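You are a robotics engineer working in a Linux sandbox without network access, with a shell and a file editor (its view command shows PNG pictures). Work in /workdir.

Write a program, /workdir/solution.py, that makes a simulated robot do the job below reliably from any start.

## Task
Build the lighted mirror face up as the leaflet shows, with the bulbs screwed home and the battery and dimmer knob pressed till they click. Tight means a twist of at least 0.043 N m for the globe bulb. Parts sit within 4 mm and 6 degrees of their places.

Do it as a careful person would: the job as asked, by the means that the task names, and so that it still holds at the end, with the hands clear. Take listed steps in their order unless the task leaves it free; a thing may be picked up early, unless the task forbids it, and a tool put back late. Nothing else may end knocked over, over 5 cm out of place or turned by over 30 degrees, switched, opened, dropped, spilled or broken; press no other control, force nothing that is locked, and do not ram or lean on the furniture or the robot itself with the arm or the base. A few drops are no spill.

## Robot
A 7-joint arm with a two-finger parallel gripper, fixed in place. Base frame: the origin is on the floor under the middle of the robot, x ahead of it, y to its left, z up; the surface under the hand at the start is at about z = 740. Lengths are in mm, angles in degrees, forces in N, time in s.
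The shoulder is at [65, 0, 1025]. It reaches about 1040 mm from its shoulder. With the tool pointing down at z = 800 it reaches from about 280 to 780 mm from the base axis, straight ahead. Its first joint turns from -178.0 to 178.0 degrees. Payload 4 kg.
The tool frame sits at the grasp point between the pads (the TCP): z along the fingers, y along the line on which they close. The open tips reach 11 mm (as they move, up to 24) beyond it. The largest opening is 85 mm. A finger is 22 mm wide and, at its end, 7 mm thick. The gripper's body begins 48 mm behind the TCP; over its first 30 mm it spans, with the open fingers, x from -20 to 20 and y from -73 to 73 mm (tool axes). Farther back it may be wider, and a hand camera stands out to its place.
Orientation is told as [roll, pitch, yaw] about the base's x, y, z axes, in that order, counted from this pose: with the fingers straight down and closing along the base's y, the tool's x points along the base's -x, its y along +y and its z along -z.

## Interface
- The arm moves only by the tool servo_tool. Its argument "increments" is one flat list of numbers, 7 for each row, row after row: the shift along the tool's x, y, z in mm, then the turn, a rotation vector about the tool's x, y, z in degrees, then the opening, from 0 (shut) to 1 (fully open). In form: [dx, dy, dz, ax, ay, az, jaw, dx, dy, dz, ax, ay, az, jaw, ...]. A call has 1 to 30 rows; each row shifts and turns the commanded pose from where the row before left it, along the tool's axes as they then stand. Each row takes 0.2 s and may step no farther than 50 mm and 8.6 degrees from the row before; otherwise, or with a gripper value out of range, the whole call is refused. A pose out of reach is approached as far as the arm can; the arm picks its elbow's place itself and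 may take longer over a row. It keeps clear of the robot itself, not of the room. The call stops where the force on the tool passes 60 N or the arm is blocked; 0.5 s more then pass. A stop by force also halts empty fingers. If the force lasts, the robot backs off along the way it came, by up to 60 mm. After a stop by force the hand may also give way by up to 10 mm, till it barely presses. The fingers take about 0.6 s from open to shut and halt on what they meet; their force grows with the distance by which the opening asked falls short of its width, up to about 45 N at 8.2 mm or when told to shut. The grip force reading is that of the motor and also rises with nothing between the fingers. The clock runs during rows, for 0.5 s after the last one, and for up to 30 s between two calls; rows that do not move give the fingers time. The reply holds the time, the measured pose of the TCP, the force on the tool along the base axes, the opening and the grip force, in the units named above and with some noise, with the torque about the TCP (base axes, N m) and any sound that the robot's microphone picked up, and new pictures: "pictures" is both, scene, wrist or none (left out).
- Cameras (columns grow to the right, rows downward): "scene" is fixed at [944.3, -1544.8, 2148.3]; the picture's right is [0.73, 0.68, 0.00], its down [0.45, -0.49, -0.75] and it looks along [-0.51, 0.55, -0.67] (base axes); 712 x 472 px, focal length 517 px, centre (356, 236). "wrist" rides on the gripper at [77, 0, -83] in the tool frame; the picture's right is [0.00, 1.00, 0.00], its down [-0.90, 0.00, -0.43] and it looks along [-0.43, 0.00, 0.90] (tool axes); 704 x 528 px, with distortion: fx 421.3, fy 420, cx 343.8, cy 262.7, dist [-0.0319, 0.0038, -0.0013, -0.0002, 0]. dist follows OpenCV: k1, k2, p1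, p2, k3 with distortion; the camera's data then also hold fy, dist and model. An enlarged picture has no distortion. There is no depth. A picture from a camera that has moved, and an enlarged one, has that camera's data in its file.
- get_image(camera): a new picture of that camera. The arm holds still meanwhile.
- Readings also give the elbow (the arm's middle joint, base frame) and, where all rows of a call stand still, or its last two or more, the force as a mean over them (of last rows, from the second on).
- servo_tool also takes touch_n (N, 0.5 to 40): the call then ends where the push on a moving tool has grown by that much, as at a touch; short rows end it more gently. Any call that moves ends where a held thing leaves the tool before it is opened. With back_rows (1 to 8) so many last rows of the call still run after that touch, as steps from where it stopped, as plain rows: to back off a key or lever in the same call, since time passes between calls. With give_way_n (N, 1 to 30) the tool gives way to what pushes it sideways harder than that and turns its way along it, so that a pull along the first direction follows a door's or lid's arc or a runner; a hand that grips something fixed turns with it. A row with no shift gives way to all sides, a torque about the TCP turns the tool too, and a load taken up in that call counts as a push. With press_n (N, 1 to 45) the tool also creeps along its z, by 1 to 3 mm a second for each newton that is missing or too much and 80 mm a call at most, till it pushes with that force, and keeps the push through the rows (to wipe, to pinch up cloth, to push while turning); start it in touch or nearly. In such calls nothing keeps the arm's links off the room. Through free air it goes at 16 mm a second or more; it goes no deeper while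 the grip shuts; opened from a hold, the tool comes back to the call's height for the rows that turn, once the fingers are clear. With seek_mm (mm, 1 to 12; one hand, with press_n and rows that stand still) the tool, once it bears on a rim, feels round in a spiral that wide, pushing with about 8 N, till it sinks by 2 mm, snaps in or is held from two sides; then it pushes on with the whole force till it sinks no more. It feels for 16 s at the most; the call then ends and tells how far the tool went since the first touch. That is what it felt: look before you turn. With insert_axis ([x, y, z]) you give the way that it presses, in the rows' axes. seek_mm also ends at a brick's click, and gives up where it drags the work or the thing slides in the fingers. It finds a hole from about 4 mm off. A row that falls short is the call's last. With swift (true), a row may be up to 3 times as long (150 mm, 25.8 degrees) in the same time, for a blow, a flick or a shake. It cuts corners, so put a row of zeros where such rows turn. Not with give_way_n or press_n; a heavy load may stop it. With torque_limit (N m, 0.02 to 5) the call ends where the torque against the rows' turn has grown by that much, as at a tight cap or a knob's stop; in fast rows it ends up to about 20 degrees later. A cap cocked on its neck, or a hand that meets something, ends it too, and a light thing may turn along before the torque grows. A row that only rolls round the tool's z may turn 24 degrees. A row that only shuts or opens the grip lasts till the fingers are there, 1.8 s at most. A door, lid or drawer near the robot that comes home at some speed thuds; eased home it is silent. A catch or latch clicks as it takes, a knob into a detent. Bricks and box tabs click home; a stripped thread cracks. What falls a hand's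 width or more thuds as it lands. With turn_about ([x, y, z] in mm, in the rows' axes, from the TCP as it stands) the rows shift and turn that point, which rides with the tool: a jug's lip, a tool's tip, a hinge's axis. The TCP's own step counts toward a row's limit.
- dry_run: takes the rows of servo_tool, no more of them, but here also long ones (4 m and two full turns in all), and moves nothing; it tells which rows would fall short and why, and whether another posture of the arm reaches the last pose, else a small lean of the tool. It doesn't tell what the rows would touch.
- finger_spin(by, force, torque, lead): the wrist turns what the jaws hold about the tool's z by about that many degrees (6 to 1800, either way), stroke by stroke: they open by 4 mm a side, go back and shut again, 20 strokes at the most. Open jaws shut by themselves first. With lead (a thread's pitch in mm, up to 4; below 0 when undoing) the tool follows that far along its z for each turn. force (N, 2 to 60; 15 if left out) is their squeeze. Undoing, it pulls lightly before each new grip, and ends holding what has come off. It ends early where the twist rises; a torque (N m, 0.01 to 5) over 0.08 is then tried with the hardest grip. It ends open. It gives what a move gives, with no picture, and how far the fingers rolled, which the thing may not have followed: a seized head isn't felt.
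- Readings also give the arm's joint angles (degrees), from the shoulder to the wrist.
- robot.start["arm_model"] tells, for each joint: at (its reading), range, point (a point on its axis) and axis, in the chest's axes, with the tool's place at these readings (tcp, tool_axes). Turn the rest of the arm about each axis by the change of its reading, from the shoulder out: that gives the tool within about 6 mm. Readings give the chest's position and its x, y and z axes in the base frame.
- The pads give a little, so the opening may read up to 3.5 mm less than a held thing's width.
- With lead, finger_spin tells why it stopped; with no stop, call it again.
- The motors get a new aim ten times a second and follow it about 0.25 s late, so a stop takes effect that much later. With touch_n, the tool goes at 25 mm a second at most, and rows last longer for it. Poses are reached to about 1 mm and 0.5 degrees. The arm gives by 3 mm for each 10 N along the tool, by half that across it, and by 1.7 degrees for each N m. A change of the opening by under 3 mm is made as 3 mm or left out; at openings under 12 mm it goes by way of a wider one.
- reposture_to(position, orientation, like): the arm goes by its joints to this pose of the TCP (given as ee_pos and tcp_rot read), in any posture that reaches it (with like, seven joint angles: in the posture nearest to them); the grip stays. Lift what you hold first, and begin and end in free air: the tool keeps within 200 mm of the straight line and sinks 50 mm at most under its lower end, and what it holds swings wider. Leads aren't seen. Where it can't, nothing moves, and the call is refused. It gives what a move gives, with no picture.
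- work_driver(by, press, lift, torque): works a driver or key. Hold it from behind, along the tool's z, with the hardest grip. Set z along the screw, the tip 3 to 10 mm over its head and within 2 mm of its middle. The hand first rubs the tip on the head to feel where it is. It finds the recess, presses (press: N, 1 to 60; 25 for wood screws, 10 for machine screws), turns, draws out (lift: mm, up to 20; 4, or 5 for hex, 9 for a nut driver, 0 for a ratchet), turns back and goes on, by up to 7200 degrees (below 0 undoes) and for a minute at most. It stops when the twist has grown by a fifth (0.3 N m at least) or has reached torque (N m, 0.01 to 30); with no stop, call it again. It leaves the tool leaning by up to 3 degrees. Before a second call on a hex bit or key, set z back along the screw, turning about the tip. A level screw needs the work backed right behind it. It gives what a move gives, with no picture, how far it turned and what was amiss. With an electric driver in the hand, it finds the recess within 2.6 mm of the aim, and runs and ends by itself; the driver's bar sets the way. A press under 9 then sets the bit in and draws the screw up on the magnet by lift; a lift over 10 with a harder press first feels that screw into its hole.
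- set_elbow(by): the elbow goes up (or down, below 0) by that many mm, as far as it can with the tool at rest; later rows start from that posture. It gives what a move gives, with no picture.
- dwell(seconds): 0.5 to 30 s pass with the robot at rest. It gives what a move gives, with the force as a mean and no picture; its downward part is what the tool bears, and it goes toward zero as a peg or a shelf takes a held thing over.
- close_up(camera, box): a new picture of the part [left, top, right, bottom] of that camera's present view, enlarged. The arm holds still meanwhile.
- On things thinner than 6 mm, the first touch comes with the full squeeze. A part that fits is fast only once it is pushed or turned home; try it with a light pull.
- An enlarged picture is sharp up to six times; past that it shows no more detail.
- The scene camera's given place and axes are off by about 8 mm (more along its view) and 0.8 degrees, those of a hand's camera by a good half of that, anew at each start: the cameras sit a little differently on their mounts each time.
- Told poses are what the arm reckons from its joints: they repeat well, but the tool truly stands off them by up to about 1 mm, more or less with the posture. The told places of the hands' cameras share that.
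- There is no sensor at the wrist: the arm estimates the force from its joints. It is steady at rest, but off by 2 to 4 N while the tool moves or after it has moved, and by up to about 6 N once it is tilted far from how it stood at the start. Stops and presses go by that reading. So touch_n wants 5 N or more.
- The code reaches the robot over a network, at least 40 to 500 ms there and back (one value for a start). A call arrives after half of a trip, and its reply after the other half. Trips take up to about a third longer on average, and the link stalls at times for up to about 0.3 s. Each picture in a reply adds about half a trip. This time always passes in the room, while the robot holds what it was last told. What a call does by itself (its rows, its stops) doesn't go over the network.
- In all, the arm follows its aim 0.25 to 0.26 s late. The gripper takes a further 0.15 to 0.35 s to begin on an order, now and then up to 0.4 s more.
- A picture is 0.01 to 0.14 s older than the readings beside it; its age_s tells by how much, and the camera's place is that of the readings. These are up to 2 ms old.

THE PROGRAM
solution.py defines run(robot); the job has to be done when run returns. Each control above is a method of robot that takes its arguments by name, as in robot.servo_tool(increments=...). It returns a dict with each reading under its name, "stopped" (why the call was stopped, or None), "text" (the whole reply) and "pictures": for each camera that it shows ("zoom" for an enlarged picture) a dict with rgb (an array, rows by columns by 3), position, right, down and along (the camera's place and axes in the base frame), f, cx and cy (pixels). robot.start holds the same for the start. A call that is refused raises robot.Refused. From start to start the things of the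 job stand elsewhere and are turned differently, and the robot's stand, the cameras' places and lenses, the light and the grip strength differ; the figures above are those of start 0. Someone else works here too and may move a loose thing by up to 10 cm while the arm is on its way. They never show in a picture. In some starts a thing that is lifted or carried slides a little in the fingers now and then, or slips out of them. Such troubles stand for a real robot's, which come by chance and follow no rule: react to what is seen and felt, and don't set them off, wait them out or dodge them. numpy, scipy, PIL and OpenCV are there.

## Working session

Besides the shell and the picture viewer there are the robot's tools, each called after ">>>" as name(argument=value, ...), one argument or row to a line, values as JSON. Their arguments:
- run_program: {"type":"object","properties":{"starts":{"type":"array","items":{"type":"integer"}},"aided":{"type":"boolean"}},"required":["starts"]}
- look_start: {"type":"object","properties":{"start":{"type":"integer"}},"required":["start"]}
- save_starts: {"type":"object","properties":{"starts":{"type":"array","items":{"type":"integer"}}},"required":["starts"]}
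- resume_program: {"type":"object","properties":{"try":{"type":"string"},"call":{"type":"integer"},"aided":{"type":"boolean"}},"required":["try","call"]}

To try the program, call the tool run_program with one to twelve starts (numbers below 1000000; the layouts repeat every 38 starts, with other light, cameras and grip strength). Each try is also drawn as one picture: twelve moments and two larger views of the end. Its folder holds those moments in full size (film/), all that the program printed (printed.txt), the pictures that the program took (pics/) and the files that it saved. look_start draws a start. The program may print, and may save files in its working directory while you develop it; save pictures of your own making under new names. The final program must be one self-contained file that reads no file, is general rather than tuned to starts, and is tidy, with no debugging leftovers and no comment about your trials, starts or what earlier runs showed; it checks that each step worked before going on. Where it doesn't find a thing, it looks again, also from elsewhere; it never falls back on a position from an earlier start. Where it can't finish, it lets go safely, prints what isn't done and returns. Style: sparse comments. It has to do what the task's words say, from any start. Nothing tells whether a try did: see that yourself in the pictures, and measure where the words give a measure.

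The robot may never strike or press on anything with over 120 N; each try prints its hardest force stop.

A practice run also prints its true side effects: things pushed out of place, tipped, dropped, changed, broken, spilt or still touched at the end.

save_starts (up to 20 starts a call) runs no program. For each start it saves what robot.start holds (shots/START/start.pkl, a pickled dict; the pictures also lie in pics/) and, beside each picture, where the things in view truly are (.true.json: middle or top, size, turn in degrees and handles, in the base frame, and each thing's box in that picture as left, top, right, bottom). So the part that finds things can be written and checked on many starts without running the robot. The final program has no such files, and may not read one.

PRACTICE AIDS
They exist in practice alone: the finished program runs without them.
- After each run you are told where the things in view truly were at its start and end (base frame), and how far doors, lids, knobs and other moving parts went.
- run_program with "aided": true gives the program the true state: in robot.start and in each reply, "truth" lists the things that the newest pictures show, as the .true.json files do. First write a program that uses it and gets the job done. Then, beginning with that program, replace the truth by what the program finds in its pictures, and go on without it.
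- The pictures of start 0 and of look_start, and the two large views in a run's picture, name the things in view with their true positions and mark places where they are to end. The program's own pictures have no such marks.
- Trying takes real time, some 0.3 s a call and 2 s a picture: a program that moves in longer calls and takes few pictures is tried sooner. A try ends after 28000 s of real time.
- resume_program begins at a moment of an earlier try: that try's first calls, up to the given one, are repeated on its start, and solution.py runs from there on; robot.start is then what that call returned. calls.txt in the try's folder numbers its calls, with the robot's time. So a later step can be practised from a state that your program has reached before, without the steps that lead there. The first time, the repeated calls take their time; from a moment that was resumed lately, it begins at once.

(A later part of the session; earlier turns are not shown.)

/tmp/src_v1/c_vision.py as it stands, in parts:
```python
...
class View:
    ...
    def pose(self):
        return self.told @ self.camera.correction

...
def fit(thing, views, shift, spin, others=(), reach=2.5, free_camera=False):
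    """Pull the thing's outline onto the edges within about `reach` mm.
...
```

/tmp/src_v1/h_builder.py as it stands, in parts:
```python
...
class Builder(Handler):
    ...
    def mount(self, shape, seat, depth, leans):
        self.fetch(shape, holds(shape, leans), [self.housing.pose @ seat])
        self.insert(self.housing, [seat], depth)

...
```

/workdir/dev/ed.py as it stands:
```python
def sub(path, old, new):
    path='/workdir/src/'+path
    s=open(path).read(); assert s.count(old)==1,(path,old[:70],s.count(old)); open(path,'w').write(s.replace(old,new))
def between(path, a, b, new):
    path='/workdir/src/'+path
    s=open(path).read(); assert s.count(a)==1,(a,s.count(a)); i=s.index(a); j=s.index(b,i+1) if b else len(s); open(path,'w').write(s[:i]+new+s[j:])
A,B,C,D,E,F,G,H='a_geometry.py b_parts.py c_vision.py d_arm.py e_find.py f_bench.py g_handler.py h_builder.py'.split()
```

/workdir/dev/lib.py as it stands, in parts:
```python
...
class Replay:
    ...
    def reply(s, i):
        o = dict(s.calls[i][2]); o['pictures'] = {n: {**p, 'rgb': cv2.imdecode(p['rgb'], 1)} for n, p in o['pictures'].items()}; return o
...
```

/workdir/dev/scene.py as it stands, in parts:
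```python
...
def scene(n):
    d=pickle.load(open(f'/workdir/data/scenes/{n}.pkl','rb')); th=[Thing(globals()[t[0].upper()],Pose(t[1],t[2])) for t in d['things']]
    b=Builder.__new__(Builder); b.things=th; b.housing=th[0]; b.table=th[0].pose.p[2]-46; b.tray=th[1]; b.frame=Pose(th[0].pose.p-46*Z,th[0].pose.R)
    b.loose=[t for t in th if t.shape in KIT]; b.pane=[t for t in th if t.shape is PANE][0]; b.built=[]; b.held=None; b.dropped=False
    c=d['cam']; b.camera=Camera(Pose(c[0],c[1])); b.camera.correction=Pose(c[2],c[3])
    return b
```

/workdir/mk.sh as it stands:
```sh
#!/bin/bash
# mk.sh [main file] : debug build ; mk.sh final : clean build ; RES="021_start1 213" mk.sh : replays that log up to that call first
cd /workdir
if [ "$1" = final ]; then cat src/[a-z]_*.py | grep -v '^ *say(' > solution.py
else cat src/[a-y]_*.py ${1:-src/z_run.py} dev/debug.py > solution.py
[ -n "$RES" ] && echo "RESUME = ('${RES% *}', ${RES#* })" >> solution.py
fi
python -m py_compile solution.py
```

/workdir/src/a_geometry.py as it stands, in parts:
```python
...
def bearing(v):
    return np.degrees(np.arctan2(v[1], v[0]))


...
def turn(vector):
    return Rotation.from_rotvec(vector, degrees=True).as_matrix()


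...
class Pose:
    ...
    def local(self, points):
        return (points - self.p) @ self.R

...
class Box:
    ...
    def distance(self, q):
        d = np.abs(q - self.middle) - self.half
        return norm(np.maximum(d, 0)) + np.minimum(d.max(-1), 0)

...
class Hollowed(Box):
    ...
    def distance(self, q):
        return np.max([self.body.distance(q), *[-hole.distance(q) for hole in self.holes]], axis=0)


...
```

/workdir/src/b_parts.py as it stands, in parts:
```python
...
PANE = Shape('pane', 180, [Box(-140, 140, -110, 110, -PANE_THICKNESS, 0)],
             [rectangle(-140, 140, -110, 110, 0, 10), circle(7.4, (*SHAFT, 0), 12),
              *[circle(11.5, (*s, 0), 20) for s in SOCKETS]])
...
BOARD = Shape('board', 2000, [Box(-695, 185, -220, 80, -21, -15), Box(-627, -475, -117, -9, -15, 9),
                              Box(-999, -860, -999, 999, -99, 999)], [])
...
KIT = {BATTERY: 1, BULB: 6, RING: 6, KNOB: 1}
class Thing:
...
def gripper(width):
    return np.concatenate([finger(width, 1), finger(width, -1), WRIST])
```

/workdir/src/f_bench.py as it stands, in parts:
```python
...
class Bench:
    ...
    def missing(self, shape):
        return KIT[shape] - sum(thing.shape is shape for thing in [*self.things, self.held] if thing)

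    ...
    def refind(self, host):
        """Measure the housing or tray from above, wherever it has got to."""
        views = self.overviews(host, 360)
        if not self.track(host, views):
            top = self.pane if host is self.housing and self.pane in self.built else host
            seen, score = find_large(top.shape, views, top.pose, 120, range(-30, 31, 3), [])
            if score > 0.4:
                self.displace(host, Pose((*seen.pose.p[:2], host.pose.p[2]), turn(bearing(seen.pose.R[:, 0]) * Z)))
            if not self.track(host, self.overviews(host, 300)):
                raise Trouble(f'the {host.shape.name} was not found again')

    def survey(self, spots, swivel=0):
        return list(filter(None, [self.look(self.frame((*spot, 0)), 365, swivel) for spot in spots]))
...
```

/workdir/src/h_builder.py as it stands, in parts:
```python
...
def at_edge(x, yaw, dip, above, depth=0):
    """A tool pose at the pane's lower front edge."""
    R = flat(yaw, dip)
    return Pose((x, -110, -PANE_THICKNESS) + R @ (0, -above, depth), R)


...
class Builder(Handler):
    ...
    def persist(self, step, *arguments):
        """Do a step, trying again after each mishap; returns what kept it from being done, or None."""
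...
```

```bash
cd /workdir; cat > /tmp/t15.py <<'EOF'
exec(open('/workdir/dev/scene.py').read())
b=scene(22)
print(b.frame.local(b.pane.pose.p), b.frame.local(b.tray.pose.p))
pane=Pose(b.frame((-295,-25,33)),b.frame.R); board=Thing(BOARD,Pose(b.frame((255,35,21)),b.frame.R))
for yaw in (15,30,38):
  for dip in (27,30,33):
    p=pane@at_edge(-30,yaw,dip,9); S=gripper(22); P=p(S[:,:3]); d=board.distance(P)-S[:,3]; t=P[:,2]-S[:,3]-b.table
    i=d.argmin(); j=t.argmin()
    up=Thing(PANE,pane).distance(P)-S[:,3]; k=up.argmin()
    print(yaw,dip,'board',d[i].round(1),S[i],b.frame.local(P[i]),'table',t[j].round(1),S[j],'pane',up[k].round(1),S[k])
EOF
python /tmp/t15.py; grep -n "pane\|lifted\|probe" runs/026_start33/log.txt runs/024_start*/log.txt | cut -c1-250
```

```text
[-295.06  -25.22   32.53] [255.18  34.99  21.87]
15 27 board 2.1 [ -6.    43.94 -40.86   8.  ] [-341.37 -184.65   16.08] table 6.9 [ -6.    58.82 -69.06   8.  ] pane 2.2 [-9.5  12.5  -3.76  1.5 ]
15 30 board 3.4 [-9.5  17.   22.74  1.5 ] [-328.29 -117.85   10.86] table 9.1 [-9.5  17.   22.74  1.5 ] pane 1.9 [ -9.5  -12.5   22.74   1.5 ]
15 33 board 2.5 [-9.5  17.   22.74  1.5 ] [-328.29 -118.88    9.99] table 8.2 [-9.5  17.   22.74  1.5 ] pane 0.2 [ -9.5  -12.5   22.74   1.5 ]
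30 27 board -0.4 [ -6.    43.94 -40.86   8.  ] [-350.63 -179.72   13.57] table 3.1 [ -6.    58.82 -69.06   8.  ] pane 2.2 [ 9.5  12.5   4.24  1.5 ]
30 30 board 1.9 [ -6.    43.94 -40.86   8.  ] [-350.63 -180.52   15.93] table 6.9 [ -6.    58.82 -69.06   8.  ] pane 1.9 [ -9.5  -12.5   22.74   1.5 ]
30 33 board 2.5 [-9.5  17.   22.74  1.5 ] [-321.86 -118.86    9.98] table 8.2 [-9.5  17.   22.74  1.5 ] pane 0.2 [ -9.5  -12.5   22.74   1.5 ]
38 27 board -2.2 [ -6.    43.94 -40.86   8.  ] [-354.89 -176.26   11.81] table 0.3 [ -6.    58.82 -69.06   8.  ] pane 2.2 [-3.   12.5  -3.76  1.5 ]
38 30 board -0.0 [ -6.    43.94 -40.86   8.  ] [-354.89 -177.16   13.99] table 3.9 [ -6.    58.82 -69.06   8.  ] pane 2.2 [-3.   12.5  -3.76  1.5 ]
38 33 board 2.2 [ -6.    43.94 -40.86   8.  ] [-354.89 -177.94   16.22] table 7.5 [ -6.    58.82 -69.06   8.  ] pane 0.6 [ -9.5  -12.5   22.74   1.5 ]
runs/026_start33/log.txt:6:[36] pane 0.72 [-295.02  -25.36   32.46] [0.17 0.05 0.05]
runs/026_start33/log.txt:48:[76] ===== the pane 132.2
runs/026_start33/log.txt:50:[82] pane pane@[-295  -25   32] t0/0 err[ 0.2 -0.  -0. ] yaw-0.0 0.77 [-295.13  -25.96  -16.75]
runs/026_start33/log.txt:51:[84] pane plan -30 15
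runs/026_start33/log.txt:52:[88] pane edge 0.71 [-0.27  0.07 -0.68]
runs/026_start33/log.txt:53:[92] lifted 2.9 [108.0, 69.3, -17.7, 87.9, 98.7, 95.6, 117.4] [-0.33  0.31 -0.13] [1.5, -2.2, -1.5]
runs/026_start33/log.txt:54:[95] probe 0.17 [-0.15  0.05 -0.03] [ 0.53 -0.27 -0.83]
runs/026_start33/log.txt:55:[106] pane pane@[-1  1 49] t0/0 err[ 0.5  0.2 -0. ] yaw-0.5 0.51 [-0.98  0.44 -0.47]
runs/024_start1/log.txt:6:[36] pane 0.8 [-294.9   -25.48   33.04] [-0.02  0.13  0.08]
runs/024_start1/log.txt:44:[75] ===== the pane 103.5
runs/024_start1/log.txt:45:[81] pane pane@[-295  -26   33] t0/0 err[ 0.  -0.4 -1. ] yaw-0.0 0.8 [-294.85  -25.74  -15.71]
runs/024_start1/log.txt:46:[82] pane plan -30 15
runs/024_start1/log.txt:47:[86] pane edge 0.77 [ 0.44  0.38 -0.32]
runs/024_start1/log.txt:48:[90] lifted 2.9 [108.1, 75.2, -31.9, 78.7, 103.7, 108.3, 124.0] [ 0.58 -0.4  -0.11] [0.6, -2.0, -2.6]
runs/024_start1/log.txt:49:[93] probe 0.2 [0.18 0.08 0.01] [-0.06 -0.02 -0.61]
runs/024_start1/log.txt:50:[104] pane pane@[-1  0 49] t0/0 err[ 0.4 -0.2 -1.3] yaw-0.3 0.58 [-0.55  0.4  -0.16]
runs/024_start24/log.txt:6:[45] pane 0.77 [-294.9   -25.45   32.73] [ 0.09 -0.    0.06]
runs/024_start24/log.txt:37:[73] ===== the pane 120.0
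runs/024_start24/log.txt:39:[79] pane pane@[-295  -26   33] t0/0 err[-0.7  0.1 -0.2] yaw0.3 0.79 [-295.16  -26.11  -16.23]
runs/024_start24/log.txt:40:[81] pane plan -30 8
runs/024_start24/log.txt:41:[85] pane edge 0.8 [-0.34  0.52  0.29]
runs/024_start24/log.txt:42:[89] lifted 2.7 [107.6, 77.4, -11.0, 56.8, 102.5, 79.9, 138.5] [ 0.98 -0.47 -0.94] [1.1, 1.2, -4.7]
runs/024_start24/log.txt:43:[92] probe 0.24 [ 0.02 -0.08  0.23] [ 0.2   0.11 -0.94]
runs/024_start24/log.txt:44:[103] pane pane@[-1  1 49] t0/0 err[-0.3 -0.  -0.1] yaw-0.1 0.56 [-0.95  0.86 -0.13]
```

```bash
cd /workdir; cat > /tmp/e.py <<'EOF'
exec(open('/workdir/dev/ed.py').read())
sub(F,"""            if score > 0.4:
                self.things.append(thing)
""","""            if score > 0.4:
                if not slope:
                    thing.pose = Pose((*thing.pose.p[:2], hint.p[2]), turn(bearing(thing.pose.R[:, 0]) * Z))
                    fit(thing, views, (2, 2, 0.01), (0.01, 0.01, 1), self.things)
                self.things.append(thing)
""")
EOF
python /tmp/e.py
cat > dev/explore_main.py <<'EOF'


def run(robot):
    b = Builder(robot)
    print(b.persist(b.explore), [b.missing(s) for s in KIT], b.arm.reply['clock'])
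    c = b.camera
    pickle.dump(dict(things=[(t.shape.name, t.pose.p.copy(), t.pose.R.copy()) for t in b.things], cam=(c.mount.p, c.mount.R, c.correction.p, c.correction.R)), open('scene.pkl', 'wb'))
EOF
./mk.sh dev/explore_main.py
```

```text
(no output)
```

>>> run_program(
  starts=[38,39,40,41,42,43,44,45,46,47,48,49],
  aided=true,
)

```text
start 38: the program ran to its end; ended at 91 s after 85 calls; force stops 0; side effects: none; picture: runs/027_start38/film.png
truly, at the start (base frame, mm): mirror housing middle [330.0, 542.0, 777.0], turned -45.0 degrees; mirror pane middle [103.0, 733.0, 771.0], turned -45.0 degrees; trim ring middle [492.0, 151.0, 753.0], turned -10.0 degrees; trim ring middle [428.0, 340.0, 753.0], turned 18.0 degrees; trim ring middle [505.0, 232.0, 753.0], turned 43.0 degrees; trim ring middle [327.0, 339.0, 753.0], turned -105.0 degrees; trim ring middle [429.0, 226.0, 753.0], turned -78.0 degrees; trim ring middle [569.0, 250.0, 753.0], turned -136.0 degrees; battery pack middle [217.0, 386.0, 754.0], turned 179.0 degrees; globe bulb middle [460.0, 411.0, 775.0], turned -45.0 degrees; globe bulb middle [510.0, 361.0, 775.0], turned -45.0 degrees; globe bulb middle [559.0, 312.0, 775.0], turned -45.0 degrees; globe bulb middle [592.0, 484.0, 756.0], turned 76.0 degrees; globe bulb middle [559.0, 411.0, 775.0], turned -45.0 degrees; globe bulb middle [655.0, 348.0, 762.0], turned 24.0 degrees; black dimmer knob middle [76.0, 518.0, 751.0], turned -99.0 degrees
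truly, at the end (base frame, mm): mirror housing middle [330.0, 542.0, 777.0], turned -45.0 degrees; mirror pane middle [103.0, 733.0, 771.0], turned -45.0 degrees; trim ring middle [492.0, 151.0, 753.0], turned -10.0 degrees; trim ring middle [428.0, 340.0, 753.0], turned 18.0 degrees; trim ring middle [505.0, 232.0, 753.0], turned 43.0 degrees; trim ring middle [327.0, 339.0, 753.0], turned -105.0 degrees; trim ring middle [429.0, 226.0, 753.0], turned -78.0 degrees; trim ring middle [569.0, 250.0, 753.0], turned -136.0 degrees; battery pack middle [217.0, 386.0, 754.0], turned 179.0 degrees; globe bulb middle [460.0, 411.0, 775.0], turned -45.0 degrees; globe bulb middle [510.0, 361.0, 775.0], turned -45.0 degrees; globe bulb middle [559.0, 312.0, 775.0], turned -45.0 degrees; globe bulb middle [592.0, 484.0, 756.0], turned 76.0 degrees; globe bulb middle [559.0, 411.0, 775.0], turned -45.0 degrees; globe bulb middle [655.0, 348.0, 762.0], turned 24.0 degrees; black dimmer knob middle [76.0, 518.0, 751.0], turned -99.0 degrees
None [0, 0, 0, 0] 90.3

start 39: the program ran to its end; ended at 93 s after 91 calls; force stops 0; side effects: none; picture: runs/027_start39/film.png
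truly, at the start (base frame, mm): mirror housing middle [330.0, 471.0, 777.0], turned -45.0 degrees; mirror pane middle [103.0, 662.0, 771.0], turned -45.0 degrees; trim ring middle [423.0, 283.0, 753.0], turned -57.0 degrees; trim ring middle [406.0, 211.0, 753.0], turned -158.0 degrees; trim ring middle [497.0, 202.0, 753.0], turned 126.0 degrees; trim ring middle [142.0, 411.0, 753.0], turned 89.0 degrees; trim ring middle [582.0, 187.0, 753.0], turned -147.0 degrees; trim ring middle [459.0, 146.0, 753.0], turned -45.0 degrees; battery pack middle [197.0, 337.0, 754.0], turned -131.0 degrees; globe bulb middle [358.0, 161.0, 757.0], turned 135.0 degrees; globe bulb middle [510.0, 291.0, 775.0], turned -45.0 degrees; globe bulb middle [510.0, 113.0, 762.0], turned -105.0 degrees; globe bulb middle [595.0, 469.0, 756.0], turned -171.0 degrees; globe bulb middle [559.0, 340.0, 775.0], turned -45.0 degrees; globe bulb middle [609.0, 291.0, 775.0], turned -45.0 degrees
truly, at the end (base frame, mm): mirror housing middle [330.0, 471.0, 777.0], turned -45.0 degrees; mirror pane middle [103.0, 662.0, 771.0], turned -45.0 degrees; trim ring middle [423.0, 283.0, 753.0], turned -57.0 degrees; trim ring middle [406.0, 211.0, 753.0], turned -158.0 degrees; trim ring middle [497.0, 202.0, 753.0], turned 126.0 degrees; trim ring middle [142.0, 411.0, 753.0], turned 89.0 degrees; trim ring middle [582.0, 187.0, 753.0], turned -147.0 degrees; trim ring middle [459.0, 146.0, 753.0], turned -45.0 degrees; battery pack middle [197.0, 337.0, 754.0], turned -131.0 degrees; globe bulb middle [358.0, 161.0, 757.0], turned 135.0 degrees; globe bulb middle [510.0, 291.0, 775.0], turned -45.0 degrees; globe bulb middle [510.0, 113.0, 762.0], turned -105.0 degrees; globe bulb middle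 [595.0, 469.0, 756.0], turned -171.0 degrees; globe bulb middle [559.0, 340.0, 775.0], turned -45.0 degrees; globe bulb middle [609.0, 291.0, 775.0], turned -45.0 degrees; black dimmer knob middle [273.0, 294.0, 754.0], turned -179.0 degrees
None [0, 0, 0, 0] 92.6

start 40: the program ran to its end; ended at 47 s after 42 calls; force stops 0; side effects: none; picture: runs/027_start40/film.png
truly, at the start (base frame, mm): mirror housing middle [365.0, 506.0, 777.0], turned -45.0 degrees; mirror pane middle [139.0, 697.0, 771.0], turned -45.0 degrees; trim ring middle [671.0, 233.0, 753.0], turned 86.0 degrees; trim ring middle [494.0, 278.0, 753.0], turned -45.0 degrees; trim ring middle [573.0, 221.0, 753.0], turned 122.0 degrees; trim ring middle [434.0, 149.0, 747.0], turned 71.0 degrees; trim ring middle [397.0, 242.0, 753.0], turned 48.0 degrees; trim ring middle [543.0, 157.0, 753.0], turned -136.0 degrees; battery pack middle [334.0, 280.0, 754.0], turned -122.0 degrees; globe bulb middle [424.0, 364.0, 762.0], turned -135.0 degrees; globe bulb middle [487.0, 202.0, 762.0], turned 122.0 degrees; globe bulb middle [595.0, 276.0, 775.0], turned -45.0 degrees; globe bulb middle [701.0, 389.0, 756.0], turned -64.0 degrees; globe bulb middle [595.0, 375.0, 775.0], turned -45.0 degrees; globe bulb middle [644.0, 326.0, 775.0], turned -45.0 degrees; black dimmer knob middle [131.0, 513.0, 754.0], turned 4.0 degrees
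truly, at the end (base frame, mm): mirror housing middle [365.0, 506.0, 777.0], turned -45.0 degrees; mirror pane middle [139.0, 697.0, 771.0], turned -45.0 degrees; trim ring middle [671.0, 233.0, 753.0], turned 86.0 degrees; trim ring middle [494.0, 278.0, 753.0], turned -45.0 degrees; trim ring middle [573.0, 221.0, 753.0], turned 122.0 degrees; trim ring middle [434.0, 149.0, 747.0], turned 71.0 degrees; trim ring middle [397.0, 242.0, 753.0], turned 48.0 degrees; trim ring middle [543.0, 157.0, 753.0], turned -136.0 degrees; battery pack middle [334.0, 280.0, 754.0], turned -122.0 degrees; globe bulb middle [424.0, 364.0, 762.0], turned -135.0 degrees; globe bulb middle [487.0, 202.0, 762.0], turned 122.0 degrees; globe bulb middle [595.0, 276.0, 775.0], turned -45.0 degrees; globe bulb middle [701.0, 389.0, 756.0], turned -64.0 degrees; globe bulb middle [595.0, 375.0, 775.0], turned -45.0 degrees; globe bulb middle [644.0, 326.0, 775.0], turned -45.0 degrees; project board middle [340.0, 482.0, 755.0], turned -45.0 degrees
None [0, 0, 0, 0] 47.0

start 41: the program ran to its end; ended at 79 s after 57 calls; force stops 0; side effects: none; picture: runs/027_start41/film.png
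truly, at the start (base frame, mm): mirror housing middle [365.0, 436.0, 777.0], turned -45.0 degrees; mirror pane middle [139.0, 626.0, 771.0], turned -45.0 degrees; trim ring middle [322.0, 195.0, 750.0], turned 14.0 degrees; trim ring middle [494.0, 207.0, 753.0], turned -45.0 degrees; trim ring middle [622.0, 156.0, 753.0], turned 121.0 degrees; trim ring middle [602.0, 84.0, 753.0], turned 176.0 degrees; trim ring middle [436.0, 127.0, 753.0], turned -44.0 degrees; trim ring middle [494.0, 111.0, 753.0], turned -45.0 degrees; battery pack middle [200.0, 354.0, 754.0], turned -171.0 degrees; globe bulb middle [401.0, 208.0, 762.0], turned -69.0 degrees; globe bulb middle [502.0, 50.0, 761.0], turned -176.0 degrees; globe bulb middle [595.0, 206.0, 775.0], turned -45.0 degrees; globe bulb middle [545.0, 354.0, 775.0], turned -45.0 degrees; globe bulb middle [696.0, 373.0, 756.0], turned 161.0 degrees; globe bulb middle [545.0, 255.0, 775.0], turned -44.0 degrees; black dimmer knob middle [154.0, 420.0, 754.0], turned -17.0 degrees
truly, at the end (base frame, mm): mirror housing middle [365.0, 436.0, 777.0], turned -45.0 degrees; mirror pane middle [139.0, 626.0, 771.0], turned -45.0 degrees; trim ring middle [322.0, 195.0, 750.0], turned 14.0 degrees; trim ring middle [494.0, 207.0, 753.0], turned -45.0 degrees; trim ring middle [622.0, 156.0, 753.0], turned 121.0 degrees; trim ring middle [602.0, 84.0, 753.0], turned 176.0 degrees; trim ring middle [436.0, 127.0, 753.0], turned -44.0 degrees; trim ring middle [494.0, 111.0, 753.0], turned -45.0 degrees; battery pack middle [200.0, 354.0, 754.0], turned -171.0 degrees; globe bulb middle [401.0, 208.0, 762.0], turned -69.0 degrees; globe bulb middle [502.0, 50.0, 761.0], turned -176.0 degrees; globe bulb middle [595.0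, 206.0, 775.0], turned -45.0 degrees; globe bulb middle [545.0, 354.0, 775.0], turned -45.0 degrees; globe bulb middle [696.0, 373.0, 756.0], turned 161.0 degrees; globe bulb middle [545.0, 255.0, 775.0], turned -44.0 degrees; black dimmer knob middle [154.0, 420.0, 754.0], turned -17.0 degrees
None [0, 0, 0, 0] 78.1

start 42: the program ran to its end; ended at 42 s after 36 calls; force stops 0; side effects: none; picture: runs/027_start42/film.png
truly, at the start (base frame, mm): mirror housing middle [436.0, 506.0, 777.0], turned -45.0 degrees; mirror pane middle [209.0, 697.0, 771.0], turned -45.0 degrees; trim ring middle [451.0, 257.0, 753.0], turned -102.0 degrees; trim ring middle [565.0, 278.0, 753.0], turned -45.0 degrees; trim ring middle [617.0, 246.0, 753.0], turned 23.0 degrees; trim ring middle [575.0, 97.0, 752.0], turned -77.0 degrees; trim ring middle [517.0, 230.0, 753.0], turned -45.0 degrees; trim ring middle [565.0, 182.0, 753.0], turned -45.0 degrees; battery pack middle [356.0, 318.0, 754.0], turned 1.0 degrees; globe bulb middle [660.0, 177.0, 762.0], turned -129.0 degrees; globe bulb middle [616.0, 326.0, 775.0], turned -45.0 degrees; globe bulb middle [665.0, 276.0, 775.0], turned -45.0 degrees; globe bulb middle [616.0, 425.0, 775.0], turned -45.0 degrees; globe bulb middle [716.0, 431.0, 756.0], turned 53.0 degrees; globe bulb middle [715.0, 326.0, 775.0], turned -45.0 degrees; black dimmer knob middle [253.0, 411.0, 751.0], turned -21.0 degrees
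truly, at the end (base frame, mm): mirror housing middle [436.0, 506.0, 777.0], turned -45.0 degrees; mirror pane middle [209.0, 697.0, 771.0], turned -45.0 degrees; trim ring middle [451.0, 257.0, 753.0], turned -102.0 degrees; trim ring middle [565.0, 278.0, 753.0], turned -45.0 degrees; trim ring middle [617.0, 246.0, 753.0], turned 23.0 degrees; trim ring middle [575.0, 97.0, 752.0], turned -77.0 degrees; trim ring middle [517.0, 230.0, 753.0], turned -45.0 degrees; trim ring middle [565.0, 182.0, 753.0], turned -45.0 degrees; battery pack middle [356.0, 318.0, 754.0], turned 1.0 degrees; globe bulb middle [660.0, 177.0, 762.0], turned -129.0 degrees; globe bulb middle [616.0, 326.0, 775.0], turned -45.0 degrees; globe bulb middle [665.0, 276.0, 775.0], turned -45.0 degrees; globe bulb middle [616.0, 425.0, 775.0], turned -45.0 degrees; globe bulb middle [716.0, 431.0, 756.0], turned 53.0 degrees; globe bulb middle [715.0, 326.0, 775.0], turned -45.0 degrees; black dimmer knob middle [253.0, 411.0, 751.0], turned -21.0 degrees
None [0, 0, 0, 0] 41.5

start 43: the program ran to its end; ended at 49 s after 39 calls; force stops 0; side effects: none; picture: runs/027_start43/film.png
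truly, at the start (base frame, mm): mirror housing middle [360.0, 594.0, 777.0], turned -45.0 degrees; mirror pane middle [133.0, 785.0, 771.0], turned -45.0 degrees; trim ring middle [374.0, 280.0, 747.0], turned -109.0 degrees; trim ring middle [495.0, 380.0, 753.0], turned -73.0 degrees; trim ring middle [544.0, 252.0, 753.0], turned -133.0 degrees; trim ring middle [201.0, 488.0, 753.0], turned -37.0 degrees; trim ring middle [451.0, 326.0, 753.0], turned 45.0 degrees; trim ring middle [477.0, 259.0, 753.0], turned -32.0 degrees; battery pack middle [175.0, 566.0, 754.0], turned -110.0 degrees; globe bulb middle [430.0, 418.0, 762.0], turned -175.0 degrees; globe bulb middle [541.0, 414.0, 775.0], turned -45.0 degrees; globe bulb middle [563.0, 326.0, 763.0], turned 134.0 degrees; globe bulb middle [540.0, 513.0, 775.0], turned -45.0 degrees; globe bulb middle [590.0, 464.0, 775.0], turned -45.0 degrees; globe bulb middle [664.0, 381.0, 762.0], turned -143.0 degrees
truly, at the end (base frame, mm): mirror housing middle [360.0, 594.0, 777.0], turned -45.0 degrees; mirror pane middle [133.0, 785.0, 771.0], turned -45.0 degrees; trim ring middle [374.0, 280.0, 747.0], turned -109.0 degrees; trim ring middle [495.0, 380.0, 753.0], turned -73.0 degrees; trim ring middle [544.0, 252.0, 753.0], turned -133.0 degrees; trim ring middle [201.0, 488.0, 753.0], turned -37.0 degrees; trim ring middle [451.0, 326.0, 753.0], turned 45.0 degrees; trim ring middle [477.0, 259.0, 753.0], turned -32.0 degrees; battery pack middle [175.0, 566.0, 754.0], turned -110.0 degrees; globe bulb middle [430.0, 418.0, 762.0], turned -175.0 degrees; globe bulb middle [541.0, 414.0, 775.0], turned -45.0 degrees; globe bulb middle [563.0, 326.0, 763.0], turned 134.0 degrees; globe bulb middle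 [540.0, 513.0, 775.0], turned -45.0 degrees; globe bulb middle [590.0, 464.0, 775.0], turned -45.0 degrees; globe bulb middle [664.0, 381.0, 762.0], turned -143.0 degrees; mirror leaflet middle [554.0, 748.0, 873.0], turned -47.0 degrees
None [0, 0, 0, 0] 48.3

start 44: the program ran to its end; ended at 39 s after 36 calls; force stops 0; side effects: none; picture: runs/027_start44/film.png
truly, at the start (base frame, mm): mirror housing middle [400.0, 542.0, 777.0], turned -45.0 degrees; mirror pane middle [174.0, 733.0, 771.0], turned -45.0 degrees; trim ring middle [482.0, 361.0, 753.0], turned -45.0 degrees; trim ring middle [599.0, 286.0, 753.0], turned 162.0 degrees; trim ring middle [584.0, 194.0, 753.0], turned 156.0 degrees; trim ring middle [421.0, 289.0, 753.0], turned 103.0 degrees; trim ring middle [508.0, 263.0, 753.0], turned -42.0 degrees; trim ring middle [530.0, 217.0, 753.0], turned -45.0 degrees; battery pack middle [342.0, 395.0, 754.0], turned 118.0 degrees; globe bulb middle [531.0, 411.0, 775.0], turned -45.0 degrees; globe bulb middle [581.0, 361.0, 775.0], turned -45.0 degrees; globe bulb middle [716.0, 322.0, 763.0], turned -60.0 degrees; globe bulb middle [736.0, 422.0, 756.0], turned 43.0 degrees; globe bulb middle [630.0, 411.0, 775.0], turned -45.0 degrees; globe bulb middle [637.0, 232.0, 762.0], turned -13.0 degrees; project board middle [375.0, 517.0, 755.0], turned -45.0 degrees
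truly, at the end (base frame, mm): mirror housing middle [400.0, 542.0, 777.0], turned -45.0 degrees; mirror pane middle [174.0, 733.0, 771.0], turned -45.0 degrees; trim ring middle [482.0, 361.0, 753.0], turned -45.0 degrees; trim ring middle [599.0, 286.0, 753.0], turned 162.0 degrees; trim ring middle [584.0, 194.0, 753.0], turned 156.0 degrees; trim ring middle [421.0, 289.0, 753.0], turned 103.0 degrees; trim ring middle [508.0, 263.0, 753.0], turned -42.0 degrees; trim ring middle [530.0, 217.0, 753.0], turned -45.0 degrees; battery pack middle [342.0, 395.0, 754.0], turned 118.0 degrees; globe bulb middle [531.0, 411.0, 775.0], turned -45.0 degrees; globe bulb middle [581.0, 361.0, 775.0], turned -45.0 degrees; globe bulb middle [716.0, 322.0, 763.0], turned -60.0 degrees; globe bulb middle [736.0, 422.0, 756.0], turned 43.0 degrees; globe bulb middle [630.0, 411.0, 775.0], turned -45.0 degrees; globe bulb middle [637.0, 232.0, 762.0], turned -13.0 degrees; project board middle [375.0, 517.0, 755.0], turned -45.0 degrees
None [0, 0, 0, 0] 38.7

start 45: the program ran to its end; ended at 40 s after 36 calls; force stops 0; side effects: none; picture: runs/027_start45/film.png
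truly, at the start (base frame, mm): mirror housing middle [383.0, 476.0, 777.0], turned -44.0 degrees; mirror pane middle [154.0, 663.0, 771.0], turned -44.0 degrees; trim ring middle [370.0, 296.0, 753.0], turned 24.0 degrees; trim ring middle [512.0, 270.0, 753.0], turned 149.0 degrees; trim ring middle [577.0, 190.0, 753.0], turned 125.0 degrees; trim ring middle [489.0, 94.0, 750.0], turned -22.0 degrees; trim ring middle [469.0, 201.0, 753.0], turned -44.0 degrees; trim ring middle [518.0, 154.0, 753.0], turned -44.0 degrees; battery pack middle [225.0, 379.0, 754.0], turned 15.0 degrees; globe bulb middle [516.0, 347.0, 775.0], turned -44.0 degrees; globe bulb middle [566.0, 299.0, 775.0], turned -44.0 degrees; globe bulb middle [645.0, 225.0, 766.0], turned -101.0 degrees; globe bulb middle [758.0, 337.0, 756.0], turned 19.0 degrees; globe bulb middle [665.0, 300.0, 775.0], turned -44.0 degrees; black dimmer knob middle [145.0, 459.0, 754.0], turned -64.0 degrees; project board middle [359.0, 451.0, 755.0], turned -44.0 degrees
truly, at the end (base frame, mm): mirror housing middle [383.0, 476.0, 777.0], turned -44.0 degrees; mirror pane middle [154.0, 663.0, 771.0], turned -44.0 degrees; trim ring middle [370.0, 296.0, 753.0], turned 24.0 degrees; trim ring middle [512.0, 270.0, 753.0], turned 149.0 degrees; trim ring middle [577.0, 190.0, 753.0], turned 125.0 degrees; trim ring middle [489.0, 94.0, 750.0], turned -22.0 degrees; trim ring middle [469.0, 201.0, 753.0], turned -44.0 degrees; trim ring middle [518.0, 154.0, 753.0], turned -44.0 degrees; battery pack middle [225.0, 379.0, 754.0], turned 15.0 degrees; globe bulb middle [516.0, 347.0, 775.0], turned -44.0 degrees; globe bulb middle [566.0, 299.0, 775.0], turned -44.0 degrees; globe bulb middle [645.0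, 225.0, 766.0], turned -101.0 degrees; globe bulb middle [758.0, 337.0, 756.0], turned 19.0 degrees; globe bulb middle [671.0, 378.0, 765.0], turned 23.0 degrees; globe bulb middle [665.0, 300.0, 775.0], turned -44.0 degrees; project board middle [359.0, 451.0, 755.0], turned -44.0 degrees
None [0, 0, 0, 0] 39.6

start 46: the program ran to its end; ended at 38 s after 36 calls; force stops 0; side effects: none; picture: runs/027_start46/film.png
truly, at the start (base frame, mm): mirror housing middle [330.0, 542.0, 777.0], turned -45.0 degrees; mirror pane middle [103.0, 733.0, 771.0], turned -45.0 degrees; trim ring middle [375.0, 216.0, 750.0], turned 3.0 degrees; trim ring middle [438.0, 320.0, 753.0], turned -112.0 degrees; trim ring middle [515.0, 197.0, 753.0], turned -64.0 degrees; trim ring middle [167.0, 485.0, 753.0], turned -56.0 degrees; trim ring middle [411.0, 265.0, 753.0], turned -45.0 degrees; trim ring middle [459.0, 217.0, 753.0], turned -45.0 degrees; battery pack middle [229.0, 361.0, 752.0], turned -49.0 degrees; globe bulb middle [460.0, 411.0, 775.0], turned -45.0 degrees; globe bulb middle [510.0, 361.0, 775.0], turned -45.0 degrees; globe bulb middle [573.0, 271.0, 766.0], turned -93.0 degrees; globe bulb middle [676.0, 427.0, 756.0], turned -16.0 degrees; globe bulb middle [559.0, 411.0, 775.0], turned -45.0 degrees; globe bulb middle [669.0, 296.0, 762.0], turned -88.0 degrees; black dimmer knob middle [319.0, 344.0, 754.0], turned -49.0 degrees
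truly, at the end (base frame, mm): mirror housing middle [330.0, 542.0, 777.0], turned -45.0 degrees; mirror pane middle [103.0, 733.0, 771.0], turned -45.0 degrees; trim ring middle [375.0, 216.0, 750.0], turned 3.0 degrees; trim ring middle [438.0, 320.0, 753.0], turned -112.0 degrees; trim ring middle [515.0, 197.0, 753.0], turned -64.0 degrees; trim ring middle [167.0, 485.0, 753.0], turned -56.0 degrees; trim ring middle [411.0, 265.0, 753.0], turned -45.0 degrees; trim ring middle [459.0, 217.0, 753.0], turned -45.0 degrees; battery pack middle [229.0, 361.0, 752.0], turned -49.0 degrees; globe bulb middle [460.0, 411.0, 775.0], turned -45.0 degrees; globe bulb middle [510.0, 361.0, 775.0], turned -45.0 degrees; globe bulb middle [573.0, 271.0, 766.0], turned -93.0 degrees; globe bulb middle [676.0, 427.0, 756.0], turned -16.0 degrees; globe bulb middle [559.0, 411.0, 775.0], turned -45.0 degrees; globe bulb middle [669.0, 296.0, 762.0], turned -88.0 degrees; black dimmer knob middle [319.0, 344.0, 754.0], turned -49.0 degrees
None [0, 0, 0, 0] 37.3

start 47: the program ran to its end; ended at 88 s after 72 calls; force stops 0; side effects: none; picture: runs/027_start47/film.png
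truly, at the start (base frame, mm): mirror housing middle [365.0, 506.0, 777.0], turned -45.0 degrees; mirror pane middle [139.0, 697.0, 771.0], turned -45.0 degrees; trim ring middle [432.0, 346.0, 753.0], turned 27.0 degrees; trim ring middle [478.0, 308.0, 753.0], turned -150.0 degrees; trim ring middle [515.0, 213.0, 753.0], turned 146.0 degrees; trim ring middle [381.0, 209.0, 750.0], turned -161.0 degrees; trim ring middle [446.0, 230.0, 753.0], turned -45.0 degrees; trim ring middle [552.0, 158.0, 753.0], turned 131.0 degrees; battery pack middle [234.0, 366.0, 753.0], turned -122.0 degrees; globe bulb middle [629.0, 229.0, 762.0], turned 66.0 degrees; globe bulb middle [545.0, 326.0, 775.0], turned -45.0 degrees; globe bulb middle [595.0, 276.0, 775.0], turned -45.0 degrees; globe bulb middle [725.0, 277.0, 762.0], turned -145.0 degrees; globe bulb middle [684.0, 462.0, 756.0], turned -164.0 degrees; globe bulb middle [471.0, 151.0, 762.0], turned -98.0 degrees; black dimmer knob middle [194.0, 420.0, 754.0], turned 105.0 degrees
truly, at the end (base frame, mm): mirror housing middle [365.0, 506.0, 777.0], turned -45.0 degrees; mirror pane middle [139.0, 697.0, 771.0], turned -45.0 degrees; trim ring middle [432.0, 346.0, 753.0], turned 27.0 degrees; trim ring middle [478.0, 308.0, 753.0], turned -150.0 degrees; trim ring middle [515.0, 213.0, 753.0], turned 146.0 degrees; trim ring middle [381.0, 209.0, 750.0], turned -161.0 degrees; trim ring middle [446.0, 230.0, 753.0], turned -45.0 degrees; trim ring middle [552.0, 158.0, 753.0], turned 131.0 degrees; battery pack middle [234.0, 366.0, 753.0], turned -122.0 degrees; globe bulb middle [629.0, 229.0, 762.0], turned 66.0 degrees; globe bulb middle [545.0, 326.0, 775.0], turned -45.0 degrees; globe bulb middle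 [595.0, 276.0, 775.0], turned -45.0 degrees; globe bulb middle [725.0, 277.0, 762.0], turned -145.0 degrees; globe bulb middle [684.0, 462.0, 756.0], turned -164.0 degrees; globe bulb middle [471.0, 151.0, 762.0], turned -98.0 degrees; project board middle [340.0, 482.0, 755.0], turned -45.0 degrees
None [0, 0, 0, 0] 87.6

start 48: the program ran to its end; ended at 40 s after 36 calls; force stops 0; side effects: none; picture: runs/027_start48/film.png
truly, at the start (base frame, mm): mirror housing middle [400.0, 542.0, 777.0], turned -45.0 degrees; mirror pane middle [174.0, 733.0, 771.0], turned -45.0 degrees; trim ring middle [464.0, 359.0, 753.0], turned 99.0 degrees; trim ring middle [530.0, 313.0, 753.0], turned -45.0 degrees; trim ring middle [583.0, 199.0, 753.0], turned 10.0 degrees; trim ring middle [467.0, 187.0, 747.0], turned -106.0 degrees; trim ring middle [438.0, 252.0, 753.0], turned 159.0 degrees; trim ring middle [513.0, 233.0, 753.0], turned 162.0 degrees; battery pack middle [287.0, 436.0, 754.0], turned -103.0 degrees; globe bulb middle [386.0, 369.0, 762.0], turned 32.0 degrees; globe bulb middle [581.0, 361.0, 775.0], turned -45.0 degrees; globe bulb middle [552.0, 150.0, 762.0], turned -23.0 degrees; globe bulb middle [690.0, 287.0, 762.0], turned -124.0 degrees; globe bulb middle [630.0, 411.0, 775.0], turned -45.0 degrees; globe bulb middle [789.0, 438.0, 756.0], turned 179.0 degrees; black dimmer knob middle [379.0, 280.0, 748.0], turned 160.0 degrees
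truly, at the end (base frame, mm): mirror housing middle [400.0, 542.0, 777.0], turned -45.0 degrees; mirror pane middle [174.0, 733.0, 771.0], turned -45.0 degrees; trim ring middle [464.0, 359.0, 753.0], turned 99.0 degrees; trim ring middle [530.0, 313.0, 753.0], turned -45.0 degrees; trim ring middle [583.0, 199.0, 753.0], turned 10.0 degrees; trim ring middle [467.0, 187.0, 747.0], turned -106.0 degrees; trim ring middle [438.0, 252.0, 753.0], turned 159.0 degrees; trim ring middle [513.0, 233.0, 753.0], turned 162.0 degrees; battery pack middle [287.0, 436.0, 754.0], turned -103.0 degrees; globe bulb middle [386.0, 369.0, 762.0], turned 32.0 degrees; globe bulb middle [581.0, 361.0, 775.0], turned -45.0 degrees; globe bulb middle [552.0, 150.0, 762.0], turned -23.0 degrees; globe bulb middle [690.0, 287.0, 762.0], turned -124.0 degrees; globe bulb middle [630.0, 411.0, 775.0], turned -45.0 degrees; globe bulb middle [789.0, 438.0, 756.0], turned 179.0 degrees; black dimmer knob middle [379.0, 280.0, 748.0], turned 160.0 degrees
None [0, 0, 0, 0] 39.8

start 49: the program ran to its end; ended at 41 s after 36 calls; force stops 0; side effects: none; picture: runs/027_start49/film.png
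truly, at the start (base frame, mm): mirror housing middle [400.0, 542.0, 777.0], turned -45.0 degrees; mirror pane middle [174.0, 733.0, 771.0], turned -45.0 degrees; trim ring middle [375.0, 368.0, 753.0], turned -148.0 degrees; trim ring middle [511.0, 212.0, 753.0], turned 143.0 degrees; trim ring middle [578.0, 265.0, 753.0], turned -45.0 degrees; trim ring middle [641.0, 211.0, 753.0], turned 179.0 degrees; trim ring middle [452.0, 240.0, 753.0], turned 155.0 degrees; trim ring middle [541.0, 159.0, 753.0], turned 165.0 degrees; battery pack middle [289.0, 395.0, 754.0], turned 31.0 degrees; globe bulb middle [440.0, 323.0, 762.0], turned -6.0 degrees; globe bulb middle [518.0, 328.0, 762.0], turned 58.0 degrees; globe bulb middle [630.0, 312.0, 775.0], turned -45.0 degrees; globe bulb middle [721.0, 424.0, 756.0], turned -124.0 degrees; globe bulb middle [630.0, 411.0, 775.0], turned -45.0 degrees; globe bulb middle [680.0, 361.0, 775.0], turned -45.0 degrees; project board middle [375.0, 517.0, 755.0], turned -45.0 degrees
truly, at the end (base frame, mm): mirror housing middle [400.0, 542.0, 777.0], turned -45.0 degrees; mirror pane middle [174.0, 733.0, 771.0], turned -45.0 degrees; trim ring middle [375.0, 368.0, 753.0], turned -148.0 degrees; trim ring middle [511.0, 212.0, 753.0], turned 143.0 degrees; trim ring middle [578.0, 265.0, 753.0], turned -45.0 degrees; trim ring middle [641.0, 211.0, 753.0], turned 179.0 degrees; trim ring middle [452.0, 240.0, 753.0], turned 155.0 degrees; trim ring middle [541.0, 159.0, 753.0], turned 165.0 degrees; battery pack middle [289.0, 395.0, 754.0], turned 31.0 degrees; globe bulb middle [440.0, 323.0, 762.0], turned -6.0 degrees; globe bulb middle [518.0, 328.0, 762.0], turned 58.0 degrees; globe bulb middle [630.0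, 312.0, 775.0], turned -45.0 degrees; globe bulb middle [721.0, 424.0, 756.0], turned -124.0 degrees; globe bulb middle [630.0, 411.0, 775.0], turned -45.0 degrees; globe bulb middle [680.0, 361.0, 775.0], turned -45.0 degrees; project board middle [375.0, 517.0, 755.0], turned -45.0 degrees
None [0, 0, 0, 0] 40.9
```

```bash
cd /workdir; cat > dev/exsum.py <<'EOF'
import sys,re,glob,os,shutil
for d in sorted(glob.glob(f'/workdir/runs/{sys.argv[1]}_start*'),key=lambda d:int(d.split('start')[1])):
    n=int(d.split('start')[1]); L=open(d+'/log.txt').read().split('\n')
    if os.path.exists(d+'/scene.pkl'): shutil.copy(d+'/scene.pkl',f'/workdir/data/scenes/{n%38}.pkl')
    out=[]; first=None
    for l in L:
        if ' found ' in l or ' gone ' in l:
            i=int(l[1:l.index(']')]); first=first or i
            for m in re.finditer(r'(\w+)@\[([^\]]*)\] t(\d+)(?:/(\d+) err\[([^\]]*)\])?',l):
                e=[float(x) for x in m[5].split()] if m[5] else None
                if i!=first or 'gone' in l or (e and (max(map(abs,e))>2.6 or abs(int(m[3])-int(m[4]))>5)): out.append(f"[{i}]{'GONE' if 'gone' in l else ''}{m[0]}")
        elif 'TROUBLE' in l or 'STOPPED' in l: out.append(l)
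    sc=[float(l.split()[2]) for l in L if re.match(r'\[\d+\] (calibrated|tray|leaflet|pane) ',l)]
    print(n,n%38,sc,'first',first,*[re.sub(' +',' ',o) for o in out],L[-2].split('cpu')[1])
EOF
python dev/exsum.py 027
```

```text
38 0 [0.69, 0.34, 0.35, 0.69, 0.47, 0.68, 0.68] first 85 [48] TROUBLE explore the tray was not found  34.58
39 1 [0.68, 0.27, 0.35, 0.66, 0.4, 0.49, 0.61, 0.62] first 91 [48] TROUBLE explore the tray was not found  37.21
40 2 [0.73, 0.39, 0.4, 0.76, 0.68] first 42 [42]bulb@[315 163 18] t74/68 err[-0.6 1.3 -0.6]  32.45
41 3 [0.78, 0.64, 0.87, 0.81] first 57  30.05
42 4 [0.76, 0.5, 0.84, 0.8] first 36  29.44
43 5 [0.75, 0.63, 0.9, 0.82] first 39  29.82
44 6 [0.74, 0.61, 0.83, 0.75] first 36  27.26
45 7 [0.74, 0.61, 0.9, 0.8] first 36 [36]bulb@[276 134 19] t65/139 err[ 3.1 10.5 -9.4]  28.65
46 8 [0.76, 0.62, 0.87, 0.8] first 36  28.47
47 9 [0.77, 0.46, 0.81, 0.63] first 72 [72]bulb@[256 201 20] t62/68 err[ 8.7 8.2 -0.1]  31.89
48 10 [0.72, 0.64, 0.64, 0.7] first 36  30.78
49 11 [0.75, 0.42, 0.77, 0.6] first 36  29.38
```

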